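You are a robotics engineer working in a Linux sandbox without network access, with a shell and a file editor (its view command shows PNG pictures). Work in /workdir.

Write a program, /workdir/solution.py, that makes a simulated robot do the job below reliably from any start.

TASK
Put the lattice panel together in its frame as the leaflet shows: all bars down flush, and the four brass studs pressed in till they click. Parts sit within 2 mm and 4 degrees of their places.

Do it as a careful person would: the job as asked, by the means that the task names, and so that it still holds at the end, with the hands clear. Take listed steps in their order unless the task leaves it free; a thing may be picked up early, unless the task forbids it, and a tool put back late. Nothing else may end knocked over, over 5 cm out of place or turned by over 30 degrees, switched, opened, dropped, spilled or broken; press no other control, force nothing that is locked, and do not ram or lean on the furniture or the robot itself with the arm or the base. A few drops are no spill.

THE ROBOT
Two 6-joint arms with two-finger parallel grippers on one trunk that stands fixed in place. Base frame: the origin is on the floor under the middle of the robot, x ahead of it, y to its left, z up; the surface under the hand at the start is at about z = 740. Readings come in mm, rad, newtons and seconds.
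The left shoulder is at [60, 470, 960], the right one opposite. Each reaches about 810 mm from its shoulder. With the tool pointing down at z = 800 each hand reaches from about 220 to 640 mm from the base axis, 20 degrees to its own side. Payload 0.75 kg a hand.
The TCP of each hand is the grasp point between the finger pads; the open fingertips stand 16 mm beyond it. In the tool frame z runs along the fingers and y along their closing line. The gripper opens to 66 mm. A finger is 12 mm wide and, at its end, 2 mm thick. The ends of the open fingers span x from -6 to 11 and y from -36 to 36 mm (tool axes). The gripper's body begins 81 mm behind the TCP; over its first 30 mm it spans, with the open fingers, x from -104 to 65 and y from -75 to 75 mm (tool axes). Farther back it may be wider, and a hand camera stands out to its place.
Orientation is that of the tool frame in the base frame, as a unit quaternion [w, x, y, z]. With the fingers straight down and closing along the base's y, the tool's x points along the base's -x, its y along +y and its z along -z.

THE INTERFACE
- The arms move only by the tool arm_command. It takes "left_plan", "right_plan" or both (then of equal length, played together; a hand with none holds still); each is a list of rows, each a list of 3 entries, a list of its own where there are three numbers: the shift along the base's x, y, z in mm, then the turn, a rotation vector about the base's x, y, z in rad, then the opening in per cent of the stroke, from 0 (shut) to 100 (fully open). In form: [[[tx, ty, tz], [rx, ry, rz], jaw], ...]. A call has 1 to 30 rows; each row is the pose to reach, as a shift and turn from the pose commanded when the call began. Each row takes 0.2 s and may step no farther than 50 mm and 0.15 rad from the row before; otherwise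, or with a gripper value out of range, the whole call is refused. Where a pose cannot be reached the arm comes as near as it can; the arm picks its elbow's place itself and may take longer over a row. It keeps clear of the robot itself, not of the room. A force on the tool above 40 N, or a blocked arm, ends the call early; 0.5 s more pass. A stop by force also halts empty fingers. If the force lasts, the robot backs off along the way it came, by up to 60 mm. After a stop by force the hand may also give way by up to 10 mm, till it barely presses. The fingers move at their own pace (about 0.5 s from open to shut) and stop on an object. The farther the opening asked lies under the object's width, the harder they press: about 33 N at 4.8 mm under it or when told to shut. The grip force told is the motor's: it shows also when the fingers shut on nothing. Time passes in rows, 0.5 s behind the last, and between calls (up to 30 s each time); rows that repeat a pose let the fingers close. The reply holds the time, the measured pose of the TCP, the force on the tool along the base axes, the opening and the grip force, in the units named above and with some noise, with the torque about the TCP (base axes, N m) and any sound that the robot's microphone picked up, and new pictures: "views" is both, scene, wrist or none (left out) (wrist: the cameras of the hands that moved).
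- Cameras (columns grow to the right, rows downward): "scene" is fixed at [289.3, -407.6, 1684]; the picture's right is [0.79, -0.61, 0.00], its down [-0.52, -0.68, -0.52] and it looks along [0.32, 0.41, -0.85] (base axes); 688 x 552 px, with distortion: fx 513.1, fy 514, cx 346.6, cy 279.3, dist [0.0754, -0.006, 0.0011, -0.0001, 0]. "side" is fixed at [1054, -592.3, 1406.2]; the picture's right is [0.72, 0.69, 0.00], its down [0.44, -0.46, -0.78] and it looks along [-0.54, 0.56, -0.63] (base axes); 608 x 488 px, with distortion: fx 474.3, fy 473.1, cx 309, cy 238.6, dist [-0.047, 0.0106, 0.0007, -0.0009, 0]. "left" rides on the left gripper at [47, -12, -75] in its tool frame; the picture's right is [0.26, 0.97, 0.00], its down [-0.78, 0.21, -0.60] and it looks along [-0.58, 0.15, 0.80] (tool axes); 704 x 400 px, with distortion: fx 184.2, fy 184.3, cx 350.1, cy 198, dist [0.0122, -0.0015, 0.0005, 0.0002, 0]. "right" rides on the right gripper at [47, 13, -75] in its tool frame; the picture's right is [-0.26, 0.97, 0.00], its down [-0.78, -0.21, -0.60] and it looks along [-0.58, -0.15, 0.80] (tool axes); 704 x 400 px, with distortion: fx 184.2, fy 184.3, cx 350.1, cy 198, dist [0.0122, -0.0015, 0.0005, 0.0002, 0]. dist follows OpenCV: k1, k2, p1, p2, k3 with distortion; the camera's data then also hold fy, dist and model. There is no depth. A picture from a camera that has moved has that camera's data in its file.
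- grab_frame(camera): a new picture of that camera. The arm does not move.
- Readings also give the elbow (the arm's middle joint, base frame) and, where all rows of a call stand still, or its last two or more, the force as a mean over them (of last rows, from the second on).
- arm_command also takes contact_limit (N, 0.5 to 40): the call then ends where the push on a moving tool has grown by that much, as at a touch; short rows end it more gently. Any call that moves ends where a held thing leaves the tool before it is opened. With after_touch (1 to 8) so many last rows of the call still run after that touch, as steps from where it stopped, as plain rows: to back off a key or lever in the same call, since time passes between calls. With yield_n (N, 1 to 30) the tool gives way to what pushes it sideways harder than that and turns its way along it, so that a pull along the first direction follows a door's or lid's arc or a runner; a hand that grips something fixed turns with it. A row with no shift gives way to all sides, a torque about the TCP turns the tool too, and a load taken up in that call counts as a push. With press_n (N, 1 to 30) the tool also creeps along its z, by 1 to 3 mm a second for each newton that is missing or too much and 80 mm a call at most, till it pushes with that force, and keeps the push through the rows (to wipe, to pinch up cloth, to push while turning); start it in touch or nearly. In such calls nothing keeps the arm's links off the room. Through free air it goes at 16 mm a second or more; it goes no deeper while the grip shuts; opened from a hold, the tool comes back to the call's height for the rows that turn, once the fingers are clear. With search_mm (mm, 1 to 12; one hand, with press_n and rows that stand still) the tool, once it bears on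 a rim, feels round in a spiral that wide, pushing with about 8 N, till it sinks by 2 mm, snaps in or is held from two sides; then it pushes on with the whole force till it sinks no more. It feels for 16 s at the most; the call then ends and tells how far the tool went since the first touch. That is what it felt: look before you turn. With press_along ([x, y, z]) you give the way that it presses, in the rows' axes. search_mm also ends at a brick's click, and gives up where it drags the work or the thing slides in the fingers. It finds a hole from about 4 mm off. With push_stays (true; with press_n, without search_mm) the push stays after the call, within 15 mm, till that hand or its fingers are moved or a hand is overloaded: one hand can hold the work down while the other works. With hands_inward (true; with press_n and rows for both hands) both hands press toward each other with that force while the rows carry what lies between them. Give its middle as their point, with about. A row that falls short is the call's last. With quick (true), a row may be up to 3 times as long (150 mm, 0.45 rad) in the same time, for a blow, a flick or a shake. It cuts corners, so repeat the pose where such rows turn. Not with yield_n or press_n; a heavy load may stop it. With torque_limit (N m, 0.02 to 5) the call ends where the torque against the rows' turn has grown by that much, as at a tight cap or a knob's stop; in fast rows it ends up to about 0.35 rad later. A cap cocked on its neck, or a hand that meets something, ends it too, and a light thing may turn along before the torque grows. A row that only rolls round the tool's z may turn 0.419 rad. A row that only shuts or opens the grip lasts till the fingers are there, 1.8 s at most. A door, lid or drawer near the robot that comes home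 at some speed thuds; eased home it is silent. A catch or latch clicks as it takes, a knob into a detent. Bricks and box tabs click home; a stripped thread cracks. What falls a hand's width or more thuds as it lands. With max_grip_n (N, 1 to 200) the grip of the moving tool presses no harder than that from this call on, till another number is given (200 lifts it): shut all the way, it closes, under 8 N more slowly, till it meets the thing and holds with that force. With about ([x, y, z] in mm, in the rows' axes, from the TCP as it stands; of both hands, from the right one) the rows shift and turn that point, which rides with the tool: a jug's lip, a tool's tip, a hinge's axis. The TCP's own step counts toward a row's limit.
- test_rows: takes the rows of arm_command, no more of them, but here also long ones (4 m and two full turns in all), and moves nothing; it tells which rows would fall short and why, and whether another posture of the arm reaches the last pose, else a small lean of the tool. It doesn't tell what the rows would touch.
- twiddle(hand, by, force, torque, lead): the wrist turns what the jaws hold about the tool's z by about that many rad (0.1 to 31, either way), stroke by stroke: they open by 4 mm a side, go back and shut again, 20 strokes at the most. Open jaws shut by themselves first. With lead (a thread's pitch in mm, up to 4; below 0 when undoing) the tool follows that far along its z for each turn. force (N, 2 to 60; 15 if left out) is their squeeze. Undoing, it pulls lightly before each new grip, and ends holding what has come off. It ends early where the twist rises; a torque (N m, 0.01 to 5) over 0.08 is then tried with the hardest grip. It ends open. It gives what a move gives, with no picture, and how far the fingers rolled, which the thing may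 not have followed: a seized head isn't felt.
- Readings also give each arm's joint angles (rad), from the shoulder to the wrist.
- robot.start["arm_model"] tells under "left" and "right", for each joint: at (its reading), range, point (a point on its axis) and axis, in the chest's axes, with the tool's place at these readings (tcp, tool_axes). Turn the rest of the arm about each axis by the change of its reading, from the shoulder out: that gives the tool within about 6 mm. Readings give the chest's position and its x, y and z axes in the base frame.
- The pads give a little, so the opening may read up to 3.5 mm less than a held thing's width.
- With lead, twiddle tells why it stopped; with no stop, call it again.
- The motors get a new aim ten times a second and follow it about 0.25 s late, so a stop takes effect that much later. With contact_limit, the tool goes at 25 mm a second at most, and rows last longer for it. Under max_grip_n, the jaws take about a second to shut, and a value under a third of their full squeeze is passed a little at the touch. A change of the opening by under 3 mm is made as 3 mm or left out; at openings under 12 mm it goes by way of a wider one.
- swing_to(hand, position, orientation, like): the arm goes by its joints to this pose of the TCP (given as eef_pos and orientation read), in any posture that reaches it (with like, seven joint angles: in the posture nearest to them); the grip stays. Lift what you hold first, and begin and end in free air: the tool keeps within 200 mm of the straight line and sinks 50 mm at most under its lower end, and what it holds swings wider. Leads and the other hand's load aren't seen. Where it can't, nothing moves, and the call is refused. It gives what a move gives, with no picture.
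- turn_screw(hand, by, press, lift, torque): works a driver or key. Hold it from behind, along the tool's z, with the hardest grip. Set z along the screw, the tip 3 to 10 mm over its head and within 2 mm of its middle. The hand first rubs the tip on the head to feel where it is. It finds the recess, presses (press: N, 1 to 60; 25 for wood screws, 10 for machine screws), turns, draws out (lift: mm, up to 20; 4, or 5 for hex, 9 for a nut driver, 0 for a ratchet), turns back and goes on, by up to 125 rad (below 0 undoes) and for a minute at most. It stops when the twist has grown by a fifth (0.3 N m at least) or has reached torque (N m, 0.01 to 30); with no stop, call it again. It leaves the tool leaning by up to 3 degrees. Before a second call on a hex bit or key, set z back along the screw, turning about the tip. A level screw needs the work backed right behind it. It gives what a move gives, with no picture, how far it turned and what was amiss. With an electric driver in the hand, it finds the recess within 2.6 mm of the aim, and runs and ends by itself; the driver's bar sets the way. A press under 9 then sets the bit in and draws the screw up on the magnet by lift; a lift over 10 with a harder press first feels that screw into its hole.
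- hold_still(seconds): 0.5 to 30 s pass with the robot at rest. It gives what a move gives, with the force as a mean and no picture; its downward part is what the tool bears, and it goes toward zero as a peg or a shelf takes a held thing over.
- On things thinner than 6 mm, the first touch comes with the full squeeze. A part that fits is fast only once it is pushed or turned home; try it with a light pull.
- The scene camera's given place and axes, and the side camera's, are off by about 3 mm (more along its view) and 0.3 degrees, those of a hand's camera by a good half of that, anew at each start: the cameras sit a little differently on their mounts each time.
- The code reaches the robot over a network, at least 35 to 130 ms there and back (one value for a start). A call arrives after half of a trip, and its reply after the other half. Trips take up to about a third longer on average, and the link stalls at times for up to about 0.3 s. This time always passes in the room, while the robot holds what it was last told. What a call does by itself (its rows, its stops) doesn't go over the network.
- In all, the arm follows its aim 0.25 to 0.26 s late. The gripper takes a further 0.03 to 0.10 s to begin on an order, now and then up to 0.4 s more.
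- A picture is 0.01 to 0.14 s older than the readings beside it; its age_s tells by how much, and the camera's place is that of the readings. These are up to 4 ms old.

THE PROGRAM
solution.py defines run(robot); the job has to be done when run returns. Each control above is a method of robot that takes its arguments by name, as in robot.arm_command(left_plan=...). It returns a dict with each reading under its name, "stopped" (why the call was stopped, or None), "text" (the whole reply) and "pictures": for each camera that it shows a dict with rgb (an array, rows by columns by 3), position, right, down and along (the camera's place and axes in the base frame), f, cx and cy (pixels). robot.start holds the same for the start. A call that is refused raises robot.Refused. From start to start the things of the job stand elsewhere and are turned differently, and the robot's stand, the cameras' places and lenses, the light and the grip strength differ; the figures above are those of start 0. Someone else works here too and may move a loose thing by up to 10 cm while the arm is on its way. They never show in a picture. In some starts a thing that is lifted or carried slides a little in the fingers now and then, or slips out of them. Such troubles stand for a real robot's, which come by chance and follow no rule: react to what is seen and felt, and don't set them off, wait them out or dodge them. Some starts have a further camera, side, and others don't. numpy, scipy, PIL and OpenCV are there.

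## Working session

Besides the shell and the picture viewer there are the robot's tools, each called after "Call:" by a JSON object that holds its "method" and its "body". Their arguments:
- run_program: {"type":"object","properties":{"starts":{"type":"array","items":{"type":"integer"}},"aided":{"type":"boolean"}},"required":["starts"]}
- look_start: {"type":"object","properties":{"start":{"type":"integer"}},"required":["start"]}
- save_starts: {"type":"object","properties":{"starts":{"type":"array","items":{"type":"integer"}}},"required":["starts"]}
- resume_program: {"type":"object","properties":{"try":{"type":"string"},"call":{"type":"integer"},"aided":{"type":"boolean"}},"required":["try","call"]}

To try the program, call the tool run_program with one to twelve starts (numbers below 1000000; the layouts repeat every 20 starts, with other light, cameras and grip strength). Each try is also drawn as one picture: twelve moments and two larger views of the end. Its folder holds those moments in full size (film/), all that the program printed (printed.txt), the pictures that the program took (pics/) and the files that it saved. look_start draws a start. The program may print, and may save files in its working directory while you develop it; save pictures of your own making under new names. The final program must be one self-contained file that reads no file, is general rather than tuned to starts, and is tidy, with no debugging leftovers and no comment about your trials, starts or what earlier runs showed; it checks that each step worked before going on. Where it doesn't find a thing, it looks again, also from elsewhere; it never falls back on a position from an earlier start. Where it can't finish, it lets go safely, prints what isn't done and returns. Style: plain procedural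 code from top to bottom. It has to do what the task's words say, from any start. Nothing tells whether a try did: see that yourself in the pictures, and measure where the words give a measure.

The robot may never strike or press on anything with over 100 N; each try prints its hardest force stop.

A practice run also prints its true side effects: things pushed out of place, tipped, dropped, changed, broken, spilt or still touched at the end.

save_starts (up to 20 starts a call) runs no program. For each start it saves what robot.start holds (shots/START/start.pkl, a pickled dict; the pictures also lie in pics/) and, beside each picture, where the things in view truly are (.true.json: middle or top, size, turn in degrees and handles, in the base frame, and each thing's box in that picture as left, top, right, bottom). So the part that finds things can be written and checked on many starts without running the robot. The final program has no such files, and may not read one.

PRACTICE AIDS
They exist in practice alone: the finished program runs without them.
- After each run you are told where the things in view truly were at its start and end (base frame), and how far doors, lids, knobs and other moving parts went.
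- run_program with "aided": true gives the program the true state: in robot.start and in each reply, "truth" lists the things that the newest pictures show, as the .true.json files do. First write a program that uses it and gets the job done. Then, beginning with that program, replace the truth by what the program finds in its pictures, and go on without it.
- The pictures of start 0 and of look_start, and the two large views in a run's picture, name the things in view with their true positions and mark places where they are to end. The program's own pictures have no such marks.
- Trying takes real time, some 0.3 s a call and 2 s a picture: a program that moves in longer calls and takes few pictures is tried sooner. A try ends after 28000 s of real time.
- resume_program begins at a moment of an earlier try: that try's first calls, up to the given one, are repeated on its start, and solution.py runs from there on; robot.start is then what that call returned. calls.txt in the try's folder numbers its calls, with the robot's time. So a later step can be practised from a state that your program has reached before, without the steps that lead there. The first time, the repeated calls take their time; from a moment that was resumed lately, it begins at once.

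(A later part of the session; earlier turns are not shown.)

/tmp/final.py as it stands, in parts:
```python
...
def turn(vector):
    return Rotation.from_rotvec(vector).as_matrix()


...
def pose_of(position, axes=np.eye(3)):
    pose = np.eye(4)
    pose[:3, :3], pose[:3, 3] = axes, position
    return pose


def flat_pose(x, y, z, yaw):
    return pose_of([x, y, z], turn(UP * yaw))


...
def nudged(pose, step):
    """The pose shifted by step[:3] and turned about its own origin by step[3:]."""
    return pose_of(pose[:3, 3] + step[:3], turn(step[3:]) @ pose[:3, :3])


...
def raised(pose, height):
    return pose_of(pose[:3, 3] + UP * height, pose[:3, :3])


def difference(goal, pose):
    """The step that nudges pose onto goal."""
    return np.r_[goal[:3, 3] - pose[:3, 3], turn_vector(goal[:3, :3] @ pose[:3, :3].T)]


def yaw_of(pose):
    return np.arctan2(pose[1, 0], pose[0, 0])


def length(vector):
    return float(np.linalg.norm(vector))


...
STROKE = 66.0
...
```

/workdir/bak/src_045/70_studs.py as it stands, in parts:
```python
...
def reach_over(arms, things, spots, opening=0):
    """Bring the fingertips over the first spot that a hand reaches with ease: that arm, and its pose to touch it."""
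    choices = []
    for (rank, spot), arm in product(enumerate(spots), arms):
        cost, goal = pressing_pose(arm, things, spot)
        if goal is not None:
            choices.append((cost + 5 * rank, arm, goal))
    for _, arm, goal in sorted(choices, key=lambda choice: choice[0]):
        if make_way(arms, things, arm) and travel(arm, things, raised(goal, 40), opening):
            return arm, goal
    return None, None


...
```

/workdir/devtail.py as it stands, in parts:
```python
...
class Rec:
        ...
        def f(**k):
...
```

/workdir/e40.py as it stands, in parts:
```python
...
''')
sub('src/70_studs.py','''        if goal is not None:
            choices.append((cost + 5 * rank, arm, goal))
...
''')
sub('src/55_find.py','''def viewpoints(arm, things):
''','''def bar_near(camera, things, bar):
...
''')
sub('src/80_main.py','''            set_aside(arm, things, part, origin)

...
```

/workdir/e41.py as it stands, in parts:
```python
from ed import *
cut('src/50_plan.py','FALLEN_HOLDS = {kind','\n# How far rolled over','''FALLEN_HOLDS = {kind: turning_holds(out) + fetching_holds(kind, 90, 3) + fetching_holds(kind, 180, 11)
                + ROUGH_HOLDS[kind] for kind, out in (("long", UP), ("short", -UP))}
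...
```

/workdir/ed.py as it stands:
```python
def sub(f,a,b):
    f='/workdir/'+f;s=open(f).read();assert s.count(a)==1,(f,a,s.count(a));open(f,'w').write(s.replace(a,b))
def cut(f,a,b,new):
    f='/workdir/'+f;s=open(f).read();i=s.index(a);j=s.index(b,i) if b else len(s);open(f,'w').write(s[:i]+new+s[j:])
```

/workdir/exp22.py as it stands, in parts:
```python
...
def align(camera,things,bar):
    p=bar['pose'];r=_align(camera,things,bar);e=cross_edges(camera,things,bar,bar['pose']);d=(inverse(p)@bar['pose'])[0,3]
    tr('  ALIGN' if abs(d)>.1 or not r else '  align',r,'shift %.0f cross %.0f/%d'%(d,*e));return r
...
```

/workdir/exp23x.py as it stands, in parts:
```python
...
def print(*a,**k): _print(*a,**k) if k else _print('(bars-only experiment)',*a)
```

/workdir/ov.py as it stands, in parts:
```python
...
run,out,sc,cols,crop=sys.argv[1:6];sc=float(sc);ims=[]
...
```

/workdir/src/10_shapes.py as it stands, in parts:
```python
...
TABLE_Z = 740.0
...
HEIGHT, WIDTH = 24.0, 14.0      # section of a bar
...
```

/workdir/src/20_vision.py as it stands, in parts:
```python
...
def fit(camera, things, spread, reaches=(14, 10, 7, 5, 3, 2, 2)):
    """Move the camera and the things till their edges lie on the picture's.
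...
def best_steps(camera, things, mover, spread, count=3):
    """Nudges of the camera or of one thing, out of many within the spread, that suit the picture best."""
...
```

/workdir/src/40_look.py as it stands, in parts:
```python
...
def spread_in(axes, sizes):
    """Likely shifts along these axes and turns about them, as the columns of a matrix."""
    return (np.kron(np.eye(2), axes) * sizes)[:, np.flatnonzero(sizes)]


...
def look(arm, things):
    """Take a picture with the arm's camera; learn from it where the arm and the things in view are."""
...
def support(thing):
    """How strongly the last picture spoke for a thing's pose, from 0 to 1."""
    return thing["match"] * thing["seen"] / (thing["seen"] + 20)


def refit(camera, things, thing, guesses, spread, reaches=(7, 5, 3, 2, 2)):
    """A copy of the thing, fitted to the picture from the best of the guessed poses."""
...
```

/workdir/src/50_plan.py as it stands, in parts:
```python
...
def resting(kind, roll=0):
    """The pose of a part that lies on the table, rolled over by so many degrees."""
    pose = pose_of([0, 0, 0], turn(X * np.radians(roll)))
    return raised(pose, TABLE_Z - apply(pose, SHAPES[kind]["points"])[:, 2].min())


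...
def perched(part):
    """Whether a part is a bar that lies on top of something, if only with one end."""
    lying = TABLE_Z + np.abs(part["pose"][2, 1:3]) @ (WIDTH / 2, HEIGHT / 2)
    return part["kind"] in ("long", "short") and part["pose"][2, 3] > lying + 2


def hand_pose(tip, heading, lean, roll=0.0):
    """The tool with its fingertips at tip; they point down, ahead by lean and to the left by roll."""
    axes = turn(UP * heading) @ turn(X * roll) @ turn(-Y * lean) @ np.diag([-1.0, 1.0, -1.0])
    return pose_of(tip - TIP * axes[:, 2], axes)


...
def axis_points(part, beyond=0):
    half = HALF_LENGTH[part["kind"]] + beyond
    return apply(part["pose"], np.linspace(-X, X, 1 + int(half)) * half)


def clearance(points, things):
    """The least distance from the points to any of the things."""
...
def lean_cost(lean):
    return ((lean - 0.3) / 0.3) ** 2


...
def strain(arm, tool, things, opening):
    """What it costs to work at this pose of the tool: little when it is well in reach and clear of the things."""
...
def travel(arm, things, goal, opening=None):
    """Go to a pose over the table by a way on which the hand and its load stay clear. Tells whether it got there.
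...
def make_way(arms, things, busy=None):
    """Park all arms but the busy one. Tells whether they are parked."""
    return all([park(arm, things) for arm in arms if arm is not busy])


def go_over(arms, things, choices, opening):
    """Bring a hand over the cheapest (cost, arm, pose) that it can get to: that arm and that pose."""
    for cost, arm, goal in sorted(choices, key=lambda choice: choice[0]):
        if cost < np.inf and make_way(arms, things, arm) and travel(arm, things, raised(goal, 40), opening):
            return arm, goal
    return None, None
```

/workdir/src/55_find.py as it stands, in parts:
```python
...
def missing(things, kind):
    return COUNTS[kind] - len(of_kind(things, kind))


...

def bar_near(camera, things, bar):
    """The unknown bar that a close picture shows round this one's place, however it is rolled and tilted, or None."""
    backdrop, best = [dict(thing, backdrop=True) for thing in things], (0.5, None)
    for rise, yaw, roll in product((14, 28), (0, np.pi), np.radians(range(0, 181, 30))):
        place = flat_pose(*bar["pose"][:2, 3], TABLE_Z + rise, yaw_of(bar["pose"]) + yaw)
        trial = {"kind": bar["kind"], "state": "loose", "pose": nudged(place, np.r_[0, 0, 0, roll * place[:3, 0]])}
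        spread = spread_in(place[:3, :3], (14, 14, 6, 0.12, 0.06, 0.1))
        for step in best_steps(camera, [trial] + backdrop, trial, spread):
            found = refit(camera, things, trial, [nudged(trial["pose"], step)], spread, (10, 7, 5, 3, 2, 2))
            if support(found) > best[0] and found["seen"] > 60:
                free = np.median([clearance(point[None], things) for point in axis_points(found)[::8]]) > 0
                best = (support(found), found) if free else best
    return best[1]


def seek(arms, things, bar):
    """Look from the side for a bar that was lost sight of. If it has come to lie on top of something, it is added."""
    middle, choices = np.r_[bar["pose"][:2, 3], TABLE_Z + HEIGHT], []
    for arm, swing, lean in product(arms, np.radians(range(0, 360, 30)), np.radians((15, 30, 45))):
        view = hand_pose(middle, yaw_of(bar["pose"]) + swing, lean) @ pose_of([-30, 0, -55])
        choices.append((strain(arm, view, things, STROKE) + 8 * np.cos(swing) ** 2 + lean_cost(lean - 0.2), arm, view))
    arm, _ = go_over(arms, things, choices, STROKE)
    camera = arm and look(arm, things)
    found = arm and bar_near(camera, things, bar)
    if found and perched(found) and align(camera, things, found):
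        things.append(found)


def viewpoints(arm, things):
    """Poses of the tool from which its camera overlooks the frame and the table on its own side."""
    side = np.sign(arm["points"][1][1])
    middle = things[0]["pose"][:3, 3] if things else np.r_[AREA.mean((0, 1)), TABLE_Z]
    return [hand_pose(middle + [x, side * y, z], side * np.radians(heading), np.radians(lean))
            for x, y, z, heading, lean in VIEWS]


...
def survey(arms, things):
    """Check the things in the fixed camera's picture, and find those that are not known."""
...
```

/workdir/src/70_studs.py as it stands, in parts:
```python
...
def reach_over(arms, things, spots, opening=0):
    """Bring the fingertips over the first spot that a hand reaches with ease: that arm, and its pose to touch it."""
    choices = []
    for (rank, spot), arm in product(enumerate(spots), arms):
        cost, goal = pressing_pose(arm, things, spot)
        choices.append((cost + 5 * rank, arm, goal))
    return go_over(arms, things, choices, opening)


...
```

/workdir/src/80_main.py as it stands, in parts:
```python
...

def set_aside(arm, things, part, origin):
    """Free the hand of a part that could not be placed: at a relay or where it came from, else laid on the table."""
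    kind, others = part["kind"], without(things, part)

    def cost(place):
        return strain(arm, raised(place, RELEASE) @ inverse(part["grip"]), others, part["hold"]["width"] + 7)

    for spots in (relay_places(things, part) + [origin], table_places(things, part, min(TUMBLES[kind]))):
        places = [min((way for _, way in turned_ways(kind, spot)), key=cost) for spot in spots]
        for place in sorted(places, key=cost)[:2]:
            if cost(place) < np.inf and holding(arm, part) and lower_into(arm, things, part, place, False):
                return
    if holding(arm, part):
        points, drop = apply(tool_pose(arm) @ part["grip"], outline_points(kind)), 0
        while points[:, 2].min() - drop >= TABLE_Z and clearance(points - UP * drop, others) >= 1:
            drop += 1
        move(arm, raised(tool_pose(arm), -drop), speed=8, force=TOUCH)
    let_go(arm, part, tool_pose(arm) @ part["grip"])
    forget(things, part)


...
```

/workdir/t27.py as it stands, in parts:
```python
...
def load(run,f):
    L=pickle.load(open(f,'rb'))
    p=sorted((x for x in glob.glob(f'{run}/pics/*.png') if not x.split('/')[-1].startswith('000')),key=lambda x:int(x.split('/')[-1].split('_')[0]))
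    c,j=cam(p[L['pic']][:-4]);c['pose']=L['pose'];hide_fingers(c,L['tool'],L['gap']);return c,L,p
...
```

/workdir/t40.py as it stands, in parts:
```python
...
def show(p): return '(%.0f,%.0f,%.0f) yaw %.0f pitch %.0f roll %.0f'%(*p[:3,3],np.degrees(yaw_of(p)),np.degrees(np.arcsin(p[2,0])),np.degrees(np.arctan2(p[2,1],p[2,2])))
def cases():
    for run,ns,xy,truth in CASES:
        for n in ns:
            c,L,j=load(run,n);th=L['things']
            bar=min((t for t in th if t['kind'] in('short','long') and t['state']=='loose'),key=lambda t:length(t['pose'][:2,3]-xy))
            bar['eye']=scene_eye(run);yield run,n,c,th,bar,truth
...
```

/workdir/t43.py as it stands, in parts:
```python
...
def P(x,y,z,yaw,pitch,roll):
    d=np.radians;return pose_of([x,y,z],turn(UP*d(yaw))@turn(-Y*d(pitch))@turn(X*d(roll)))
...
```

```bash
cd /workdir; cat > dv.sh <<'EOF'
#!/bin/sh
# drop view: RUN [first line] [count]
grep -E "DROPPED|TRUTH|SEEK|SURVEY|TAKE|FORGET|took False|LOWER|STUCK|LOOK ROUND|NOT HOME|  TO |END" runs/$1/trace.txt | awk '!(/TRUTH/ && a[$0]++)' | cut -c1-${4:-150} | tail -n +${2:-1} | head -${3:-60}
EOF
chmod +x dv.sh; for s in runs/046*; do echo $s $(grep -c DROPPED $s/trace.txt) drops $(grep -c "SEEK call" $s/trace.txt) seeks $(grep -c "SEEK left missing 0" $s/trace.txt) added; done; for s in 119 120 140; do echo "== $s"; n=$(./dv.sh 046_start$s 1 999 | grep -n DROPPED | tail -1 | cut -d: -f1); ./dv.sh 046_start$s $n 34; done
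```

```text
runs/046_start111 6 drops 10 seeks 4 added
runs/046_start119 6 drops 11 seeks 6 added
runs/046_start120 5 drops 7 seeks 2 added
runs/046_start124 4 drops 9 seeks 1 added
runs/046_start140 1 drops 1 seeks 0 added
runs/046_start141 4 drops 8 seeks 2 added
runs/046_start142 6 drops 11 seeks 3 added
runs/046_start143 4 drops 6 seeks 2 added
== 119
DROPPED share 0.27 at [419.6  -7.1 822. ] yaw 85
  LOWER FAILED call 470 0.0
  FORGET sh(421,0,86 Z805 PITCH 0 ROLL 65 m0.71)
SEEK call 474 sh(421,0,86 Z805 PITCH 0 ROLL 65 m0.71)
  SEEK FOUND sh(393,2,-91 Z751 PITCH 1 ROLL 1 m0.94) z 751.3 m0.94/129
  SEEK left missing 3
  TRUTH short ash bar [426.0, 40.0, 747.0] yaw 88.0 tilt 90 [740.0, 754.0]
  TRUTH short ash bar [424.0, -13.0, 761.0] yaw -91.0 tilt 90 [754.0, 768.0]
SURVEY call 479 - 480 missing [0, 3, 0] gone  new 
LOOK ROUND 480
SURVEY call 503 - 504 missing [0, 2, 0] gone  new 
TAKE call 504 t 1181 short [392.3   0.9 752. ] left k=2 L=10 w=14 head -91 lean 10 roll 0 strain 0.1
  TO [570.2 150.2] roll 0 head -0 lean 10 roll 0 True strain 0.3
  TRUTH short ash bar [424.0, -14.0, 761.0] yaw -94.0 tilt 90 [754.0, 768.0]
SURVEY call 529 - 530 missing [0, 2, 0] gone  new 
LOOK ROUND 530
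SURVEY call 553 - 554 missing [0, 2, 0] gone  new 
LOOK ROUND 554
SURVEY call 575 - 577 missing [0, 2, 0] gone  new 
LOOK ROUND 577
SURVEY call 598 - 600 missing [0, 2, 0] gone  new 
LOOK ROUND 600
SURVEY call 621 - 623 missing [0, 2, 0] gone  new 
LOOK ROUND 623
SURVEY call 644 - 646 missing [0, 2, 0] gone  new 
LOOK ROUND 646
SURVEY call 667 - 669 missing [0, 2, 0] gone  new 
LOOK ROUND 669
SURVEY call 690 - 692 missing [0, 2, 0] gone  new 
LOOK ROUND 692
SURVEY call 713 - 715 missing [0, 2, 0] gone  new 
LOOK ROUND 715
SURVEY call 736 - 738 missing [0, 2, 0] gone  new 
LOOK ROUND 738
== 120
DROPPED share 0.64 at [550.2  45.3 804. ] yaw 33
  LOWER FAILED call 457 0.0
  FORGET sh(570,23,22 Z813 PITCH 0 ROLL 0 m0.61)
SEEK call 460 sh(570,23,22 Z813 PITCH 0 ROLL 0 m0.61)
  SEEK FOUND sh(555,45,-146 Z773 PITCH -0 ROLL 1 m0.92) z 772.5 m0.92/178
  SEEK left missing 1
  TRUTH short ash bar [539.0, 46.0, 776.0] yaw -146.0 tilt 0 [764.0, 788.0]
SURVEY call 465 - 466 missing [0, 1, 0] gone  new 
TAKE call 466 t 985 short [555.   44.6 772.5] right k=2 L=20 w=14 head 34 lean 20 roll -1 strain 2.3
  TO [582.5 -25. ] roll 0 head -0 lean 20 roll 0 True strain 3.4
SURVEY call 493 - 494 missing [0, 1, 0] gone  new 
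LOOK ROUND 494
SURVEY call 517 - 518 missing [0, 1, 0] gone  new 
LOOK ROUND 518
SURVEY call 541 - 542 missing [0, 1, 0] gone  new 
LOOK ROUND 542
SURVEY call 563 - 565 missing [0, 1, 0] gone  new 
LOOK ROUND 565
SURVEY call 586 - 588 missing [0, 1, 0] gone  new 
LOOK ROUND 588
SURVEY call 609 - 611 missing [0, 1, 0] gone  new 
LOOK ROUND 611
SURVEY call 632 - 634 missing [0, 1, 0] gone  new 
LOOK ROUND 634
SURVEY call 655 - 657 missing [0, 1, 0] gone  new 
LOOK ROUND 657
SURVEY call 678 - 680 missing [0, 1, 0] gone  new 
LOOK ROUND 680
SURVEY call 701 - 703 missing [0, 1, 0] gone  new 
LOOK ROUND 703
SURVEY call 724 - 726 missing [0, 1, 0] gone  new 
LOOK ROUND 726
SURVEY call 747 - 749 missing [0, 1, 0] gone  new 
LOOK ROUND 749
== 140
DROPPED share 0.73 at [520.8  13.3 805.8] yaw -89
  LOWER FAILED call 101 0.0
  FORGET lo(570,36,-90 Z814 PITCH 1 ROLL 0 m0.94)
SEEK call 104 lo(570,36,-90 Z814 PITCH 1 ROLL 0 m0.94)
  SEEK FOUND None None
  SEEK left missing 1
  TRUTH long teak bar [529.0, 6.0, 766.0] yaw 88.0 tilt 6 [739.0, 793.0]
SURVEY call 108 - 109 missing [1, 0, 0] gone  new 
TAKE call 109 t 235 long [ 624.1 -272.6  752. ] right k=0 L=15 w=14 head -2 lean 15 roll 0 strain 0.0
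  TO [394.2  -1.9] roll 0 head 90 lean 15 roll 0 False strain 0.1
  TRUTH long teak bar [529.0, 12.0, 765.0] yaw 87.0 tilt 6 [739.0, 792.0]
SURVEY call 127 - 128 missing [1, 0, 0] gone  new 
TAKE call 128 t 275 long [394.2  -1.9 752. ] left k=-2 L=25 w=28 head 0 lean 25 roll 0 strain 0.2
  TO [594.1  48.6] roll 0 head 0 lean 25 roll 0 True strain 0.1
  TRUTH long teak bar [528.0, 12.0, 765.0] yaw 87.0 tilt 6 [739.0, 792.0]
SURVEY call 152 - 153 missing [1, 0, 0] gone  new 
LOOK ROUND 153
SURVEY call 176 - 177 missing [1, 0, 0] gone  new 
LOOK ROUND 177
SURVEY call 198 - 200 missing [1, 0, 0] gone  new 
LOOK ROUND 200
SURVEY call 221 - 223 missing [1, 0, 0] gone  new 
LOOK ROUND 223
SURVEY call 244 - 246 missing [1, 0, 0] gone  new 
LOOK ROUND 246
SURVEY call 267 - 269 missing [1, 0, 0] gone  new 
LOOK ROUND 269
SURVEY call 290 - 292 missing [1, 0, 0] gone  new 
LOOK ROUND 292
SURVEY call 313 - 315 missing [1, 0, 0] gone  new 
LOOK ROUND 315
SURVEY call 336 - 338 missing [1, 0, 0] gone  new 
LOOK ROUND 338
SURVEY call 359 - 361 missing [1, 0, 0] gone  new 
```

```bash
cd /workdir && ./dv.sh 046_start120 1 999 | grep -vE "TAKE|  TO " | sed -n 2,42p; echo; ./dv.sh 046_start119 1 999 | grep -vE "  TO " | grep -n "" | sed -n 50,100p
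```

```text
LOOK ROUND 5
DROPPED share 0.39 at [ 579.9 -105.4  831. ] yaw 32
  LOWER FAILED call 61 0.0
  FORGET lo(577,-79,40 Z836 PITCH -0 ROLL -0 m0.74)
SEEK call 64 lo(577,-79,40 Z836 PITCH -0 ROLL -0 m0.74)
  SEEK FOUND lo(580,-104,-147 Z776 PITCH -0 ROLL 2 m0.93) z 776.1 m0.93/454
  SEEK left missing 0
  TRUTH long teak bar [571.0, -101.0, 776.0] yaw 34.0 tilt 0 [764.0, 788.0]
DROPPED share 1.00 at [577.6  13.  805. ] yaw 179
  LOWER FAILED call 210 0.0
  FORGET sh(580,14,179 Z806 PITCH -0 ROLL 0 m0.88)
SEEK call 213 sh(580,14,179 Z806 PITCH -0 ROLL 0 m0.88)
  SEEK FOUND sh(579,36,177 Z771 PITCH -0 ROLL 90 m0.81) z 770.8 m0.81/201
  SEEK left missing 0
  TRUTH short ash bar [567.0, 37.0, 771.0] yaw -2.0 tilt 90 [764.0, 778.0]
  FORGET sh(404,39,90 Z754 PITCH 0 ROLL 20 m0.00)
SEEK call 241 sh(404,39,90 Z754 PITCH 0 ROLL 20 m0.00)
  SEEK FOUND sh(400,39,-93) z 752.4 m0.88/197
  SEEK left missing 1
SURVEY call 246 - 247 missing [0, 0, 0] gone  new sh(400,38,87)
DROPPED share 0.60 at [624.9 207.7 807.2] yaw 139
  LOWER FAILED call 317 0.0
  FORGET sh(621,179,151 Z813 PITCH -0 ROLL -0 m0.91)
SEEK call 320 sh(621,179,151 Z813 PITCH -0 ROLL -0 m0.91)
  SEEK FOUND None None
  SEEK left missing 1
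  TRUTH short ash bar [630.0, 230.0, 765.0] yaw -34.0 tilt 102 [740.0, 790.0]
SURVEY call 324 - 325 missing [0, 1, 0] gone  new 
SURVEY call 351 - 352 missing [0, 1, 0] gone  new 
DROPPED share 0.34 at [591.2 276.1 806.3] yaw 88
  LOWER FAILED call 365 0.0
  FORGET sh(555,221,89 Z800 PITCH 0 ROLL -8 m0.86)
SEEK call 369 sh(555,221,89 Z800 PITCH 0 ROLL -8 m0.86)
  SEEK FOUND sh(529,241,-113 Z769 PITCH 7 ROLL 107 m0.79) z 768.6 m0.79/151
  SEEK left missing 1
  TRUTH short ash bar [632.0, 229.0, 765.0] yaw -32.0 tilt 102 [740.0, 790.0]
  TRUTH short ash bar [531.0, 280.0, 763.0] yaw -113.0 tilt 105 [740.0, 787.0]
SURVEY call 373 - 374 missing [0, 1, 0] gone  new 
  FORGET sh(404,39,90 Z754 PITCH 0 ROLL 20 m0.00)
SEEK call 393 sh(404,39,90 Z754 PITCH 0 ROLL 20 m0.00)
  SEEK FOUND sh(401,38,-89) z 751.8 m0.88/214

50:SEEK call 259 sh(607,307,118)
51:  SEEK FOUND sh(607,311,-70 Z759 PITCH 6 ROLL 89 m0.74) z 759.4 m0.74/227
52:  SEEK left missing 0
53:TAKE call 263 t 584 short [607.3 310.8 759.4] left k=0 L=60 w=28 head 20 lean 29 roll -6 strain 0.5
54:DROPPED share 0.99 at [389.5  45.6 833.5] yaw 90
55:  LOWER FAILED call 276 0.0
56:  FORGET sh(391,42,90 Z816 PITCH -1 ROLL 20 m0.74)
57:SEEK call 280 sh(391,42,90 Z816 PITCH -1 ROLL 20 m0.74)
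58:  SEEK FOUND sh(425,47,-92 Z748 PITCH -0 ROLL 91 m0.96) z 747.5 m0.96/230
59:  SEEK left missing 1
60:  TRUTH short ash bar [426.0, 41.0, 747.0] yaw 88.0 tilt 90 [740.0, 754.0]
61:SURVEY call 286 - 287 missing [0, 1, 0] gone  new 
62:TAKE call 287 t 641 short [360.  336.2 752. ] left k=-2 L=15 w=14 head 68 lean 15 roll 0 strain 0.5
63:SURVEY call 312 - 313 missing [0, 1, 0] gone  new 
64:TAKE call 313 t 696 short [457.1 393.3 752. ] left k=2 L=10 w=14 head -87 lean 10 roll 0 strain 0.3
65:DROPPED share 0.79 at [562.3 162.6 804.7] yaw 159
66:  LOWER FAILED call 327 0.0
67:  FORGET sh(567,141,167 Z812 PITCH -0 ROLL 0 m0.90)
68:SEEK call 330 sh(567,141,167 Z812 PITCH -0 ROLL 0 m0.90)
69:  SEEK FOUND sh(570,154,164 Z769 PITCH -2 ROLL 22 m0.89) z 768.6 m0.89/202
70:  SEEK left missing 1
71:  TRUTH short ash bar [569.0, 156.0, 776.0] yaw -17.0 tilt 0 [764.0, 788.0]
72:SURVEY call 334 - 335 missing [0, 1, 0] gone  new 
73:TAKE call 335 t 750 short [570.1 154.1 768.6] left k=-1 L=25 w=14 head -17 lean 28 roll -22 strain 0.9
74:  FORGET sh(391,45,90 Z753 PITCH 0 ROLL 10 m0.00)
75:SEEK call 355 sh(391,45,90 Z753 PITCH 0 ROLL 10 m0.00)
76:  SEEK FOUND sh(425,47,-92 Z748 PITCH 0 ROLL 92 m0.88) z 747.5 m0.88/225
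77:  SEEK left missing 2
78:SURVEY call 360 - 361 missing [0, 2, 0] gone  new 
79:TAKE call 361 t 812 short [653.1 366.4 752. ] left k=0 L=15 w=14 head -93 lean 15 roll 15 strain 0.3
80:  TRUTH short ash bar [415.0, -15.0, 761.0] yaw -90.0 tilt 90 [754.0, 768.0]
81:SURVEY call 384 - 385 missing [0, 2, 0] gone  new 
82:TAKE call 385 t 858 short [391.1  -4.7 752. ] left k=2 L=5 w=14 head -90 lean 5 roll 0 strain 0.1
83:SURVEY call 412 - 413 missing [0, 2, 0] gone  new 
84:TAKE call 413 t 917 short [705.7 379.7 752. ] left k=0 L=15 w=14 head -92 lean 15 roll 25 strain 0.4
85:SURVEY call 434 - 436 missing [0, 2, 0] gone  new 
86:TAKE call 436 t 963 short [391.1  -4.7 752. ] left k=2 L=5 w=14 head -90 lean 5 roll 0 strain 0.1
87:  took False 0.0
88:  FORGET sh(390,-7,89 Z808 PITCH -0 ROLL 0 m0.79)
89:SEEK call 449 sh(390,-7,89 Z808 PITCH -0 ROLL 0 m0.79)
90:  SEEK FOUND sh(423,-16,84 Z761 PITCH 0 ROLL 89 m0.77) z 760.9 m0.77/262
91:  SEEK left missing 2
92:SURVEY call 451 - 453 missing [0, 2, 0] gone  new 
93:TAKE call 453 t 1004 short [422.7 -16.3 760.9] right k=-2 L=70 w=28 head -6 lean -19 roll 0 strain 0.0
94:DROPPED share 0.27 at [419.6  -7.1 822. ] yaw 85
95:  LOWER FAILED call 470 0.0
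96:  FORGET sh(421,0,86 Z805 PITCH 0 ROLL 65 m0.71)
97:SEEK call 474 sh(421,0,86 Z805 PITCH 0 ROLL 65 m0.71)
98:  SEEK FOUND sh(393,2,-91 Z751 PITCH 1 ROLL 1 m0.94) z 751.3 m0.94/129
99:  SEEK left missing 3
100:  TRUTH short ash bar [426.0, 40.0, 747.0] yaw 88.0 tilt 90 [740.0, 754.0]
```

```bash
cd /workdir && for p in "120 320" "140 104" "119 330" "120 460"; do set -- $p; ls runs/046_start$1/look_*.pkl | sed 's/.*look_//;s/.pkl//' | awk -v n=$2 '$1+0>n{print $1; exit}'; done; python3 - <<'EOF'
import subprocess,cv2,numpy as np,glob
ims=[]
for s,n in ((120,320),(140,104),(119,330),(120,460)):
    m=min(x for x in (int(f[-7:-4]) for f in glob.glob(f'/workdir/runs/046_start{s}/look_*.pkl')) if x>n)
    subprocess.run(['python3','ov.py',f'046_start{s}','/tmp/a.png','1','1','-',f'{m}r']);ims.append(cv2.imread('/tmp/a.png'))
cv2.imwrite('/tmp/o.png',np.vstack([np.hstack(ims[:2]),np.hstack(ims[2:])]))
EOF
```

```text
322
106
332
463
```

View /tmp/o.png

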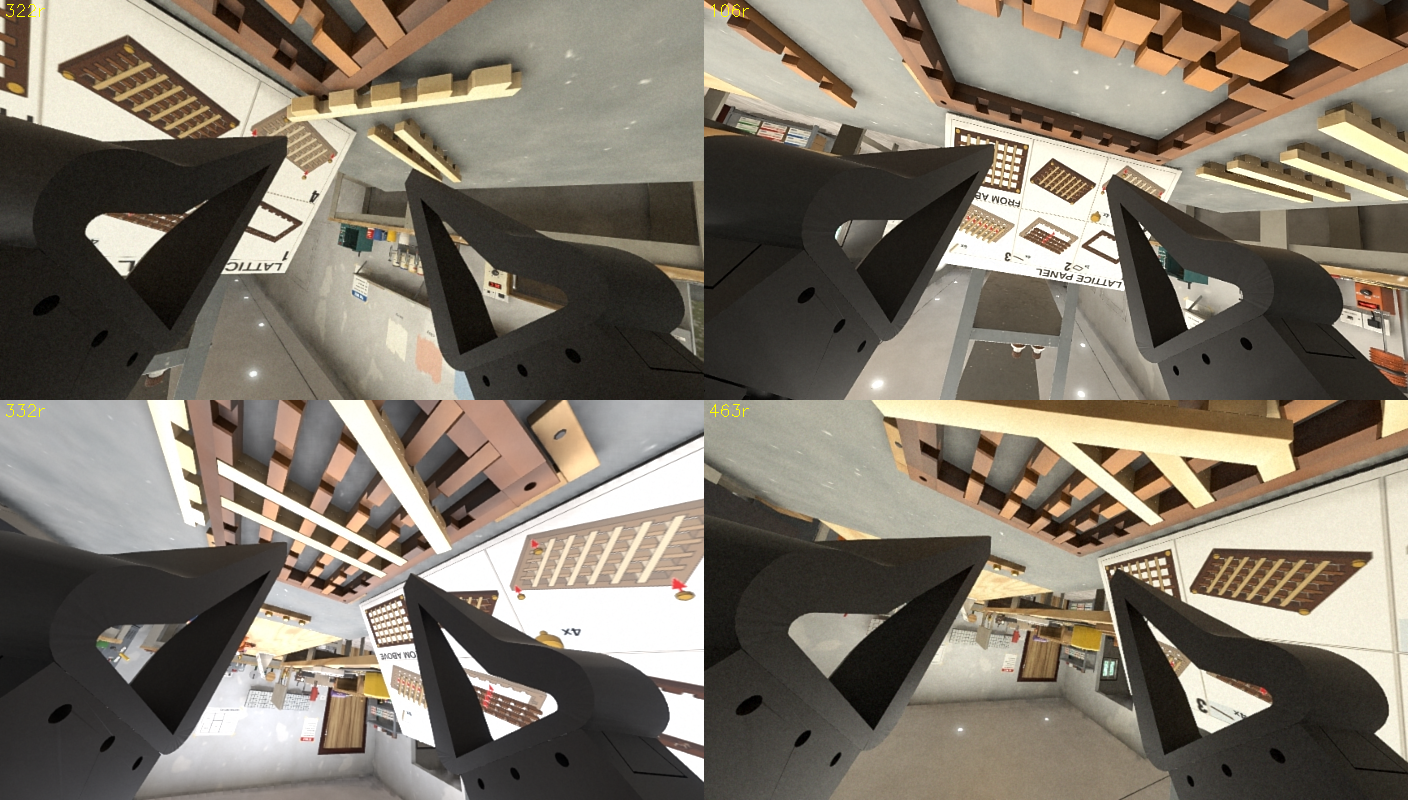

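```bash
cd /workdir && cat > e42.py <<'EOF'
from ed import *
cut('src/50_plan.py','\n\ndef go_over(',None,'')
sub('src/70_studs.py','''        choices.append((cost + 5 * rank, arm, goal))
    return go_over(arms, things, choices, opening)
''','''        if goal is not None:
            choices.append((cost + 5 * rank, arm, goal))
    for _, arm, goal in sorted(choices, key=lambda choice: choice[0]):
        if make_way(arms, things, arm) and travel(arm, things, raised(goal, 40), opening):
            return arm, goal
    return None, None
''')
cut('src/55_find.py','def bar_near(','def viewpoints(','''def bar_near(camera, things, bar):
    """The unknown bar that a close picture shows round this one's place, however it is rolled and tilted, or None."""
    backdrop, best = [dict(thing, backdrop=True) for thing in things], (0.55, None)
    for aside, rise, yaw, roll in product((0, 35, -35), (14, 28), (0, np.pi), np.radians(range(0, 181, 30))):
        place = flat_pose(*bar["pose"][:2, 3], TABLE_Z + rise, yaw_of(bar["pose"]) + yaw) @ pose_of(Y * aside)
        trial = {"kind": bar["kind"], "state": "loose", "pose": place @ pose_of([0, 0, 0], turn(X * roll))}
        spread = spread_in(place[:3, :3], (22, 14, 6, 0.12, 0.06, 0.1))
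        for step in best_steps(camera, [trial] + backdrop, trial, spread):
            found = refit(camera, things, trial, [nudged(trial["pose"], step)], spread, (10, 7, 5, 3, 2, 2))
            if support(found) > best[0] and found["seen"] > 60:
                free = np.median([clearance(point[None], things) for point in axis_points(found)[::8]]) > 0
                best = (support(found), found) if free else best
    found = best[1]
    if found and not perched(found):
        roll = 90 * round(np.arccos(found["pose"][2, 2].clip(-1, 1)) / (np.pi / 2))
        found["pose"] = flat_pose(*found["pose"][:2, 3], 0, yaw_of(found["pose"])) @ resting(bar["kind"], roll)
    return found if found and align(camera, things, found) else None


def seek(arms, things, bar):
    """While a bar is missing, look round the place where it was lost, from up to three sides."""
    middle, views, tried = np.r_[bar["pose"][:2, 3], TABLE_Z + HEIGHT], [], []
    for arm, swing, lean in product(arms, np.radians(range(0, 360, 20)), np.radians((15, 30, 45))):
        view = hand_pose(middle, yaw_of(bar["pose"]) + swing, lean) @ pose_of([-20, 0, -125])
        views.append((strain(arm, view, things, STROKE) + 8 * np.cos(swing) ** 2 + lean_cost(lean - 0.2), arm, view))
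    for cost, arm, view in sorted(views, key=lambda view: view[0]):
        fresh = len(tried) < 3 and all(length(difference(view, other)[3:]) > 0.6 for other in tried)
        if missing(things, bar["kind"]) and fresh and cost < np.inf:
            tried.append(view)
            if make_way(arms, things, arm) and travel(arm, things, view, STROKE):
                found = bar_near(look(arm, things), things, bar)
                things += [found] if found else []


''')
sub('src/80_main.py','''            set_aside(arm, things, part, origin)
        if kind''','''            set_aside(arm, things, part, origin)
            survey(arms, things)
        if kind''')
EOF
python3 e42.py && cat > t45.py <<'EOF'
exec(open('/workdir/t43.py').read().split("for run,n,kind,p in")[0])
C=[('046_start120',322,'short',P(621,179,813,151,0,0),'630,230,765,-34,102'),('046_start140',106,'long',P(570,36,814,-90,0,0),'529,6,766,88,6'),
   ('046_start119',332,'short',P(567,141,812,167,0,0),'569,156,776,-17,0'),('046_start120',463,'short',P(570,23,813,22,0,0),'539,46,776,-146,0'),
   ('046_start120',371,'short',P(555,221,800,89,0,0),'531,280,763,-113,105'),
   ('030_start119',471,'long',P(570,56,800,-90,0,0),'529,20,760,90,90'),('030_start119',473,'long',P(570,56,800,-90,0,0),'529,20,760,90,90'),('030_start119',458,'long',P(570,56,800,-90,0,0),'hidden'),('030_start119',469,'long',P(570,56,800,-90,0,0),'hidden'),
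   ('046_start140',106,'long',P(630,36,814,-90,0,0),'none'),('046_start119',332,'short',P(567,-20,812,167,0,0),'none')]
for run,n,kind,p,truth in C:
    c,L,j=load(run,n);t0=time.time();f=bar_near(c,L['things'],dict(kind=kind,pose=p))
    print(run,n,truth,'->',f and (show(f['pose']),'m%.2f/%d'%(f['match'],f['seen'])),'%.0fs'%(time.time()-t0),flush=True)
EOF
ls runs/046_start120/look_37*; timeout 570 python3 t45.py
```

```text
runs/046_start120/look_371.pkl
runs/046_start120/look_376.pkl
046_start120 322 630,230,765,-34,102 -> ('(644,229,765) yaw 146 pitch -8 roll 102', 'm0.64/226') 23s
046_start140 106 529,6,766,88,6 -> ('(530,14,765) yaw -92 pitch 5 roll 1', 'm0.92/194') 33s
046_start119 332 569,156,776,-17,0 -> ('(572,154,771) yaw 163 pitch -0 roll 22', 'm0.90/207') 24s
046_start120 463 539,46,776,-146,0 -> ('(552,46,776) yaw -147 pitch 1 roll -0', 'm0.90/184') 28s
046_start120 371 531,280,763,-113,105 -> ('(544,280,764) yaw -113 pitch 7 roll 102', 'm0.89/195') 23s
030_start119 471 529,20,760,90,90 -> ('(526,27,760) yaw -90 pitch 5 roll 89', 'm0.91/170') 25s
030_start119 473 529,20,760,90,90 -> ('(526,27,760) yaw -90 pitch 5 roll 89', 'm0.91/226') 31s
030_start119 458 hidden -> ('(584,49,760) yaw -88 pitch -2 roll 7', 'm0.88/66') 16s
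030_start119 469 hidden -> ('(583,40,761) yaw -92 pitch 2 roll 8', 'm0.88/72') 15s
046_start140 106 none -> None 32s
046_start119 332 none -> ('(575,34,760) yaw -2 pitch -2 roll 2', 'm0.91/119') 19s
```

```bash
cd /workdir && cat > e43.py <<'EOF'
from ed import *
cut('src/55_find.py','def bar_near(','def seek(','''def agreement(camera, things):
    """How well the things as they stand explain the picture: edge points that it bears out count for, others against."""
    camera, rigid = dict(camera), np.zeros((6, 0))
    fit(camera, [dict(thing, spread=rigid) for thing in things], rigid, (2,))
    return (camera["match"] - 0.4) * camera["seen"]


def bar_near(camera, things, bar):
    """The unknown bar that a close picture shows round this one's place, however it is rolled and tilted, or None."""
    backdrop, best = [dict(thing, backdrop=True) for thing in things], (agreement(camera, things) + GAIN, None)
    for aside, rise, yaw, roll in product((0, 35, -35), (14, 28), (0, np.pi), np.radians(range(0, 181, 30))):
        place = flat_pose(*bar["pose"][:2, 3], TABLE_Z + rise, yaw_of(bar["pose"]) + yaw) @ pose_of(Y * aside)
        trial = {"kind": bar["kind"], "state": "loose", "pose": place @ pose_of([0, 0, 0], turn(X * roll))}
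        spread = spread_in(place[:3, :3], (22, 14, 6, 0.12, 0.06, 0.1))
        for step in best_steps(camera, [trial] + backdrop, trial, spread):
            found = refit(camera, things, trial, [nudged(trial["pose"], step)], spread, (10, 7, 5, 3, 2, 2))
            score = agreement(camera, things + [found]) if support(found) > 0.5 else 0
            best = (score, found) if score > best[0] else best
    found = best[1]
    if found and not perched(found):
        roll = 90 * round(np.arccos(found["pose"][2, 2].clip(-1, 1)) / (np.pi / 2))
        found["pose"] = flat_pose(*found["pose"][:2, 3], 0, yaw_of(found["pose"])) @ resting(bar["kind"], roll)
    return found if found and align(camera, things, found) else None


''')
EOF
python3 e43.py && cat > t46.py <<'EOF'
exec(open('/workdir/t45.py').read().split("for run,n,kind,p,truth in C")[0])
C+=[(r,n,'short',b['pose'],t) for r,n,c,th,b,t in cases() if n in(340,348,359,364,367,377,291)]
GAIN=-1e3
_ag=agreement;LOG=[]
def agreement(camera,things):
    r=_ag(camera,things);LOG.append((r,things[-1]));return r
part=int(ARGS[0])
for run,n,kind,p,truth in C[part::2]:
    c,L,j=load(run,n);t0=time.time();LOG.clear();th=[t for t in L['things'] if not (t['kind']==kind and t['state']=='loose' and length(t['pose'][:3,3]-p[:3,3])<3)]
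    f=bar_near(c,th,dict(kind=kind,pose=p));base=LOG[0][0]
    print(run,n,truth,'%.0fs'%(time.time()-t0),'base %.0f'%base,'ok' if f else 'None');seen=[]
    for s,f in sorted(LOG[1:],key=lambda x:-x[0]):
        if len(seen)<3 and all(length(difference(f['pose'],o)*[1,1,1,20,20,20])>4 for o in seen):
            seen.append(f['pose']);print('      gain %.0f'%(s-base),show(f['pose']),'m%.2f/%d'%(f['match'],f['seen']),flush=True)
EOF
export OMP_NUM_THREADS=1; (timeout 570 python3 t46.py 0 > /tmp/a0.txt 2>&1 &  timeout 570 python3 t46.py 1 > /tmp/a1.txt 2>&1; wait); cat /tmp/a0.txt /tmp/a1.txt
```

```text
046_start120 322 630,230,765,-34,102 23s base 231 ok
      gain 60 (644,229,765) yaw 146 pitch -8 roll 102 m0.64/226
      gain 40 (641,226,768) yaw 149 pitch -6 roll 103 m0.56/238
      gain 38 (653,240,752) yaw -29 pitch 4 roll 13 m0.64/162
046_start119 332 569,156,776,-17,0 34s base 432 ok
      gain 140 (572,154,770) yaw 163 pitch -1 roll 22 m0.89/206
      gain 129 (568,153,765) yaw 165 pitch -6 roll 22 m0.85/206
      gain 107 (568,162,776) yaw 163 pitch -0 roll 0 m0.83/144
046_start120 371 531,280,763,-113,105 25s base 511 ok
      gain 96 (544,280,764) yaw -113 pitch 7 roll 102 m0.89/195
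      gain 73 (528,242,769) yaw -113 pitch 7 roll 102 m0.82/169
      gain 38 (514,203,771) yaw -112 pitch 5 roll 106 m0.78/97
030_start119 473 529,20,760,90,90 36s base 366 ok
      gain 220 (526,27,760) yaw -90 pitch 5 roll 90 m0.91/225
      gain 105 (520,30,755) yaw -90 pitch 4 roll -6 m0.59/208
      gain 13 (591,87,752) yaw -90 pitch -0 roll 2 m0.75/126
030_start119 469 hidden 19s base 304 ok
      gain 59 (531,26,754) yaw -92 pitch 8 roll 92 m0.74/76
      gain 55 (524,27,762) yaw -88 pitch 3 roll 87 m0.74/68
      gain 52 (520,27,769) yaw -87 pitch 0 roll 91 m0.73/71
046_start119 332 none 24s base 432 ok
      gain 19 (573,29,756) yaw 176 pitch 3 roll -2 m0.93/124
      gain 18 (573,28,755) yaw -5 pitch -4 roll 2 m0.94/93
      gain 16 (576,29,755) yaw 176 pitch 4 roll 178 m0.78/81
045_start162 348 (597, 309, 759, -80, 96) 21s base 297 ok
      gain 57 (600,313,759) yaw -80 pitch 6 roll 86 m0.82/121
      gain 47 (599,313,761) yaw -80 pitch 6 roll 74 m0.91/91
      gain 36 (605,314,756) yaw 100 pitch -9 roll -174 m0.60/186
030_start111 364 (613, 233, 764, -35, 101) 24s base 494 ok
      gain 75 (606,239,766) yaw -34 pitch 4 roll 20 m0.78/187
      gain 73 (608,241,760) yaw -33 pitch 1 roll 20 m0.77/190
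      gain 72 (608,242,755) yaw -32 pitch -1 roll 20 m0.76/192
030_start120 377 (625, 226, 766, -28, 95) 23s base 287 ok
046_start140 106 529,6,766,88,6 36s base 690 ok
      gain 158 (530,14,765) yaw -92 pitch 6 roll 1 m0.91/193
      gain 156 (530,14,765) yaw 88 pitch -6 roll -1 m0.91/190
      gain 64 (533,32,761) yaw -92 pitch 6 roll -177 m0.60/123
046_start120 463 539,46,776,-146,0 35s base 335 ok
      gain 205 (552,46,776) yaw -147 pitch 1 roll -0 m0.90/184
      gain 205 (552,46,776) yaw 33 pitch -0 roll 0 m0.90/184
      gain 191 (550,42,773) yaw -146 pitch -0 roll 1 m0.89/174
030_start119 471 529,20,760,90,90 30s base 538 ok
      gain 159 (526,27,760) yaw -90 pitch 5 roll 90 m0.90/170
      gain 7 (568,60,756) yaw 91 pitch 1 roll 150 m0.78/145
      gain 3 (592,45,751) yaw 90 pitch 0 roll -2 m0.81/118
030_start119 458 hidden 21s base 616 ok
      gain 5 (588,45,756) yaw 87 pitch -3 roll -2 m0.94/66
      gain 5 (590,46,753) yaw 92 pitch 2 roll -3 m0.93/82
      gain 4 (566,46,782) yaw 91 pitch 2 roll 139 m0.85/71
046_start140 106 none 35s base 690 None
      gain 93 (695,48,761) yaw -93 pitch 2 roll 63 m0.84/221
      gain 90 (668,41,775) yaw 90 pitch -1 roll 116 m0.74/127
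      gain 81 (673,44,772) yaw -99 pitch 5 roll 64 m0.77/271
045_start162 340 (597, 309, 759, -80, 96) 30s base 73 ok
      gain 139 (600,313,759) yaw -80 pitch 6 roll 90 m0.78/338
      gain 86 (593,354,755) yaw -80 pitch 6 roll 90 m0.65/338
      gain 68 (600,305,747) yaw -76 pitch -2 roll 26 m0.63/299
030_start111 359 (613, 233, 764, -35, 101) 23s base 395 ok
      gain 88 (609,238,765) yaw -34 pitch 4 roll 17 m0.81/210
      gain 86 (610,238,761) yaw -34 pitch 3 roll 17 m0.79/210
      gain 75 (610,242,753) yaw -32 pitch -3 roll 17 m0.78/192
030_start120 367 (625, 226, 766, -28, 95) 23s base 254 ok
      gain 104 (639,225,766) yaw 152 pitch -9 roll 91 m0.65/316
030_start124 291 (571, 56, 760, 0, 42) 23s base 573 ok
      gain 148 (567,61,776) yaw 0 pitch -2 roll 9 m0.74/229
      gain 135 (566,62,770) yaw 1 pitch -5 roll 9 m0.72/218
      gain 115 (574,57,759) yaw -180 pitch -0 roll 45 m0.94/67
```

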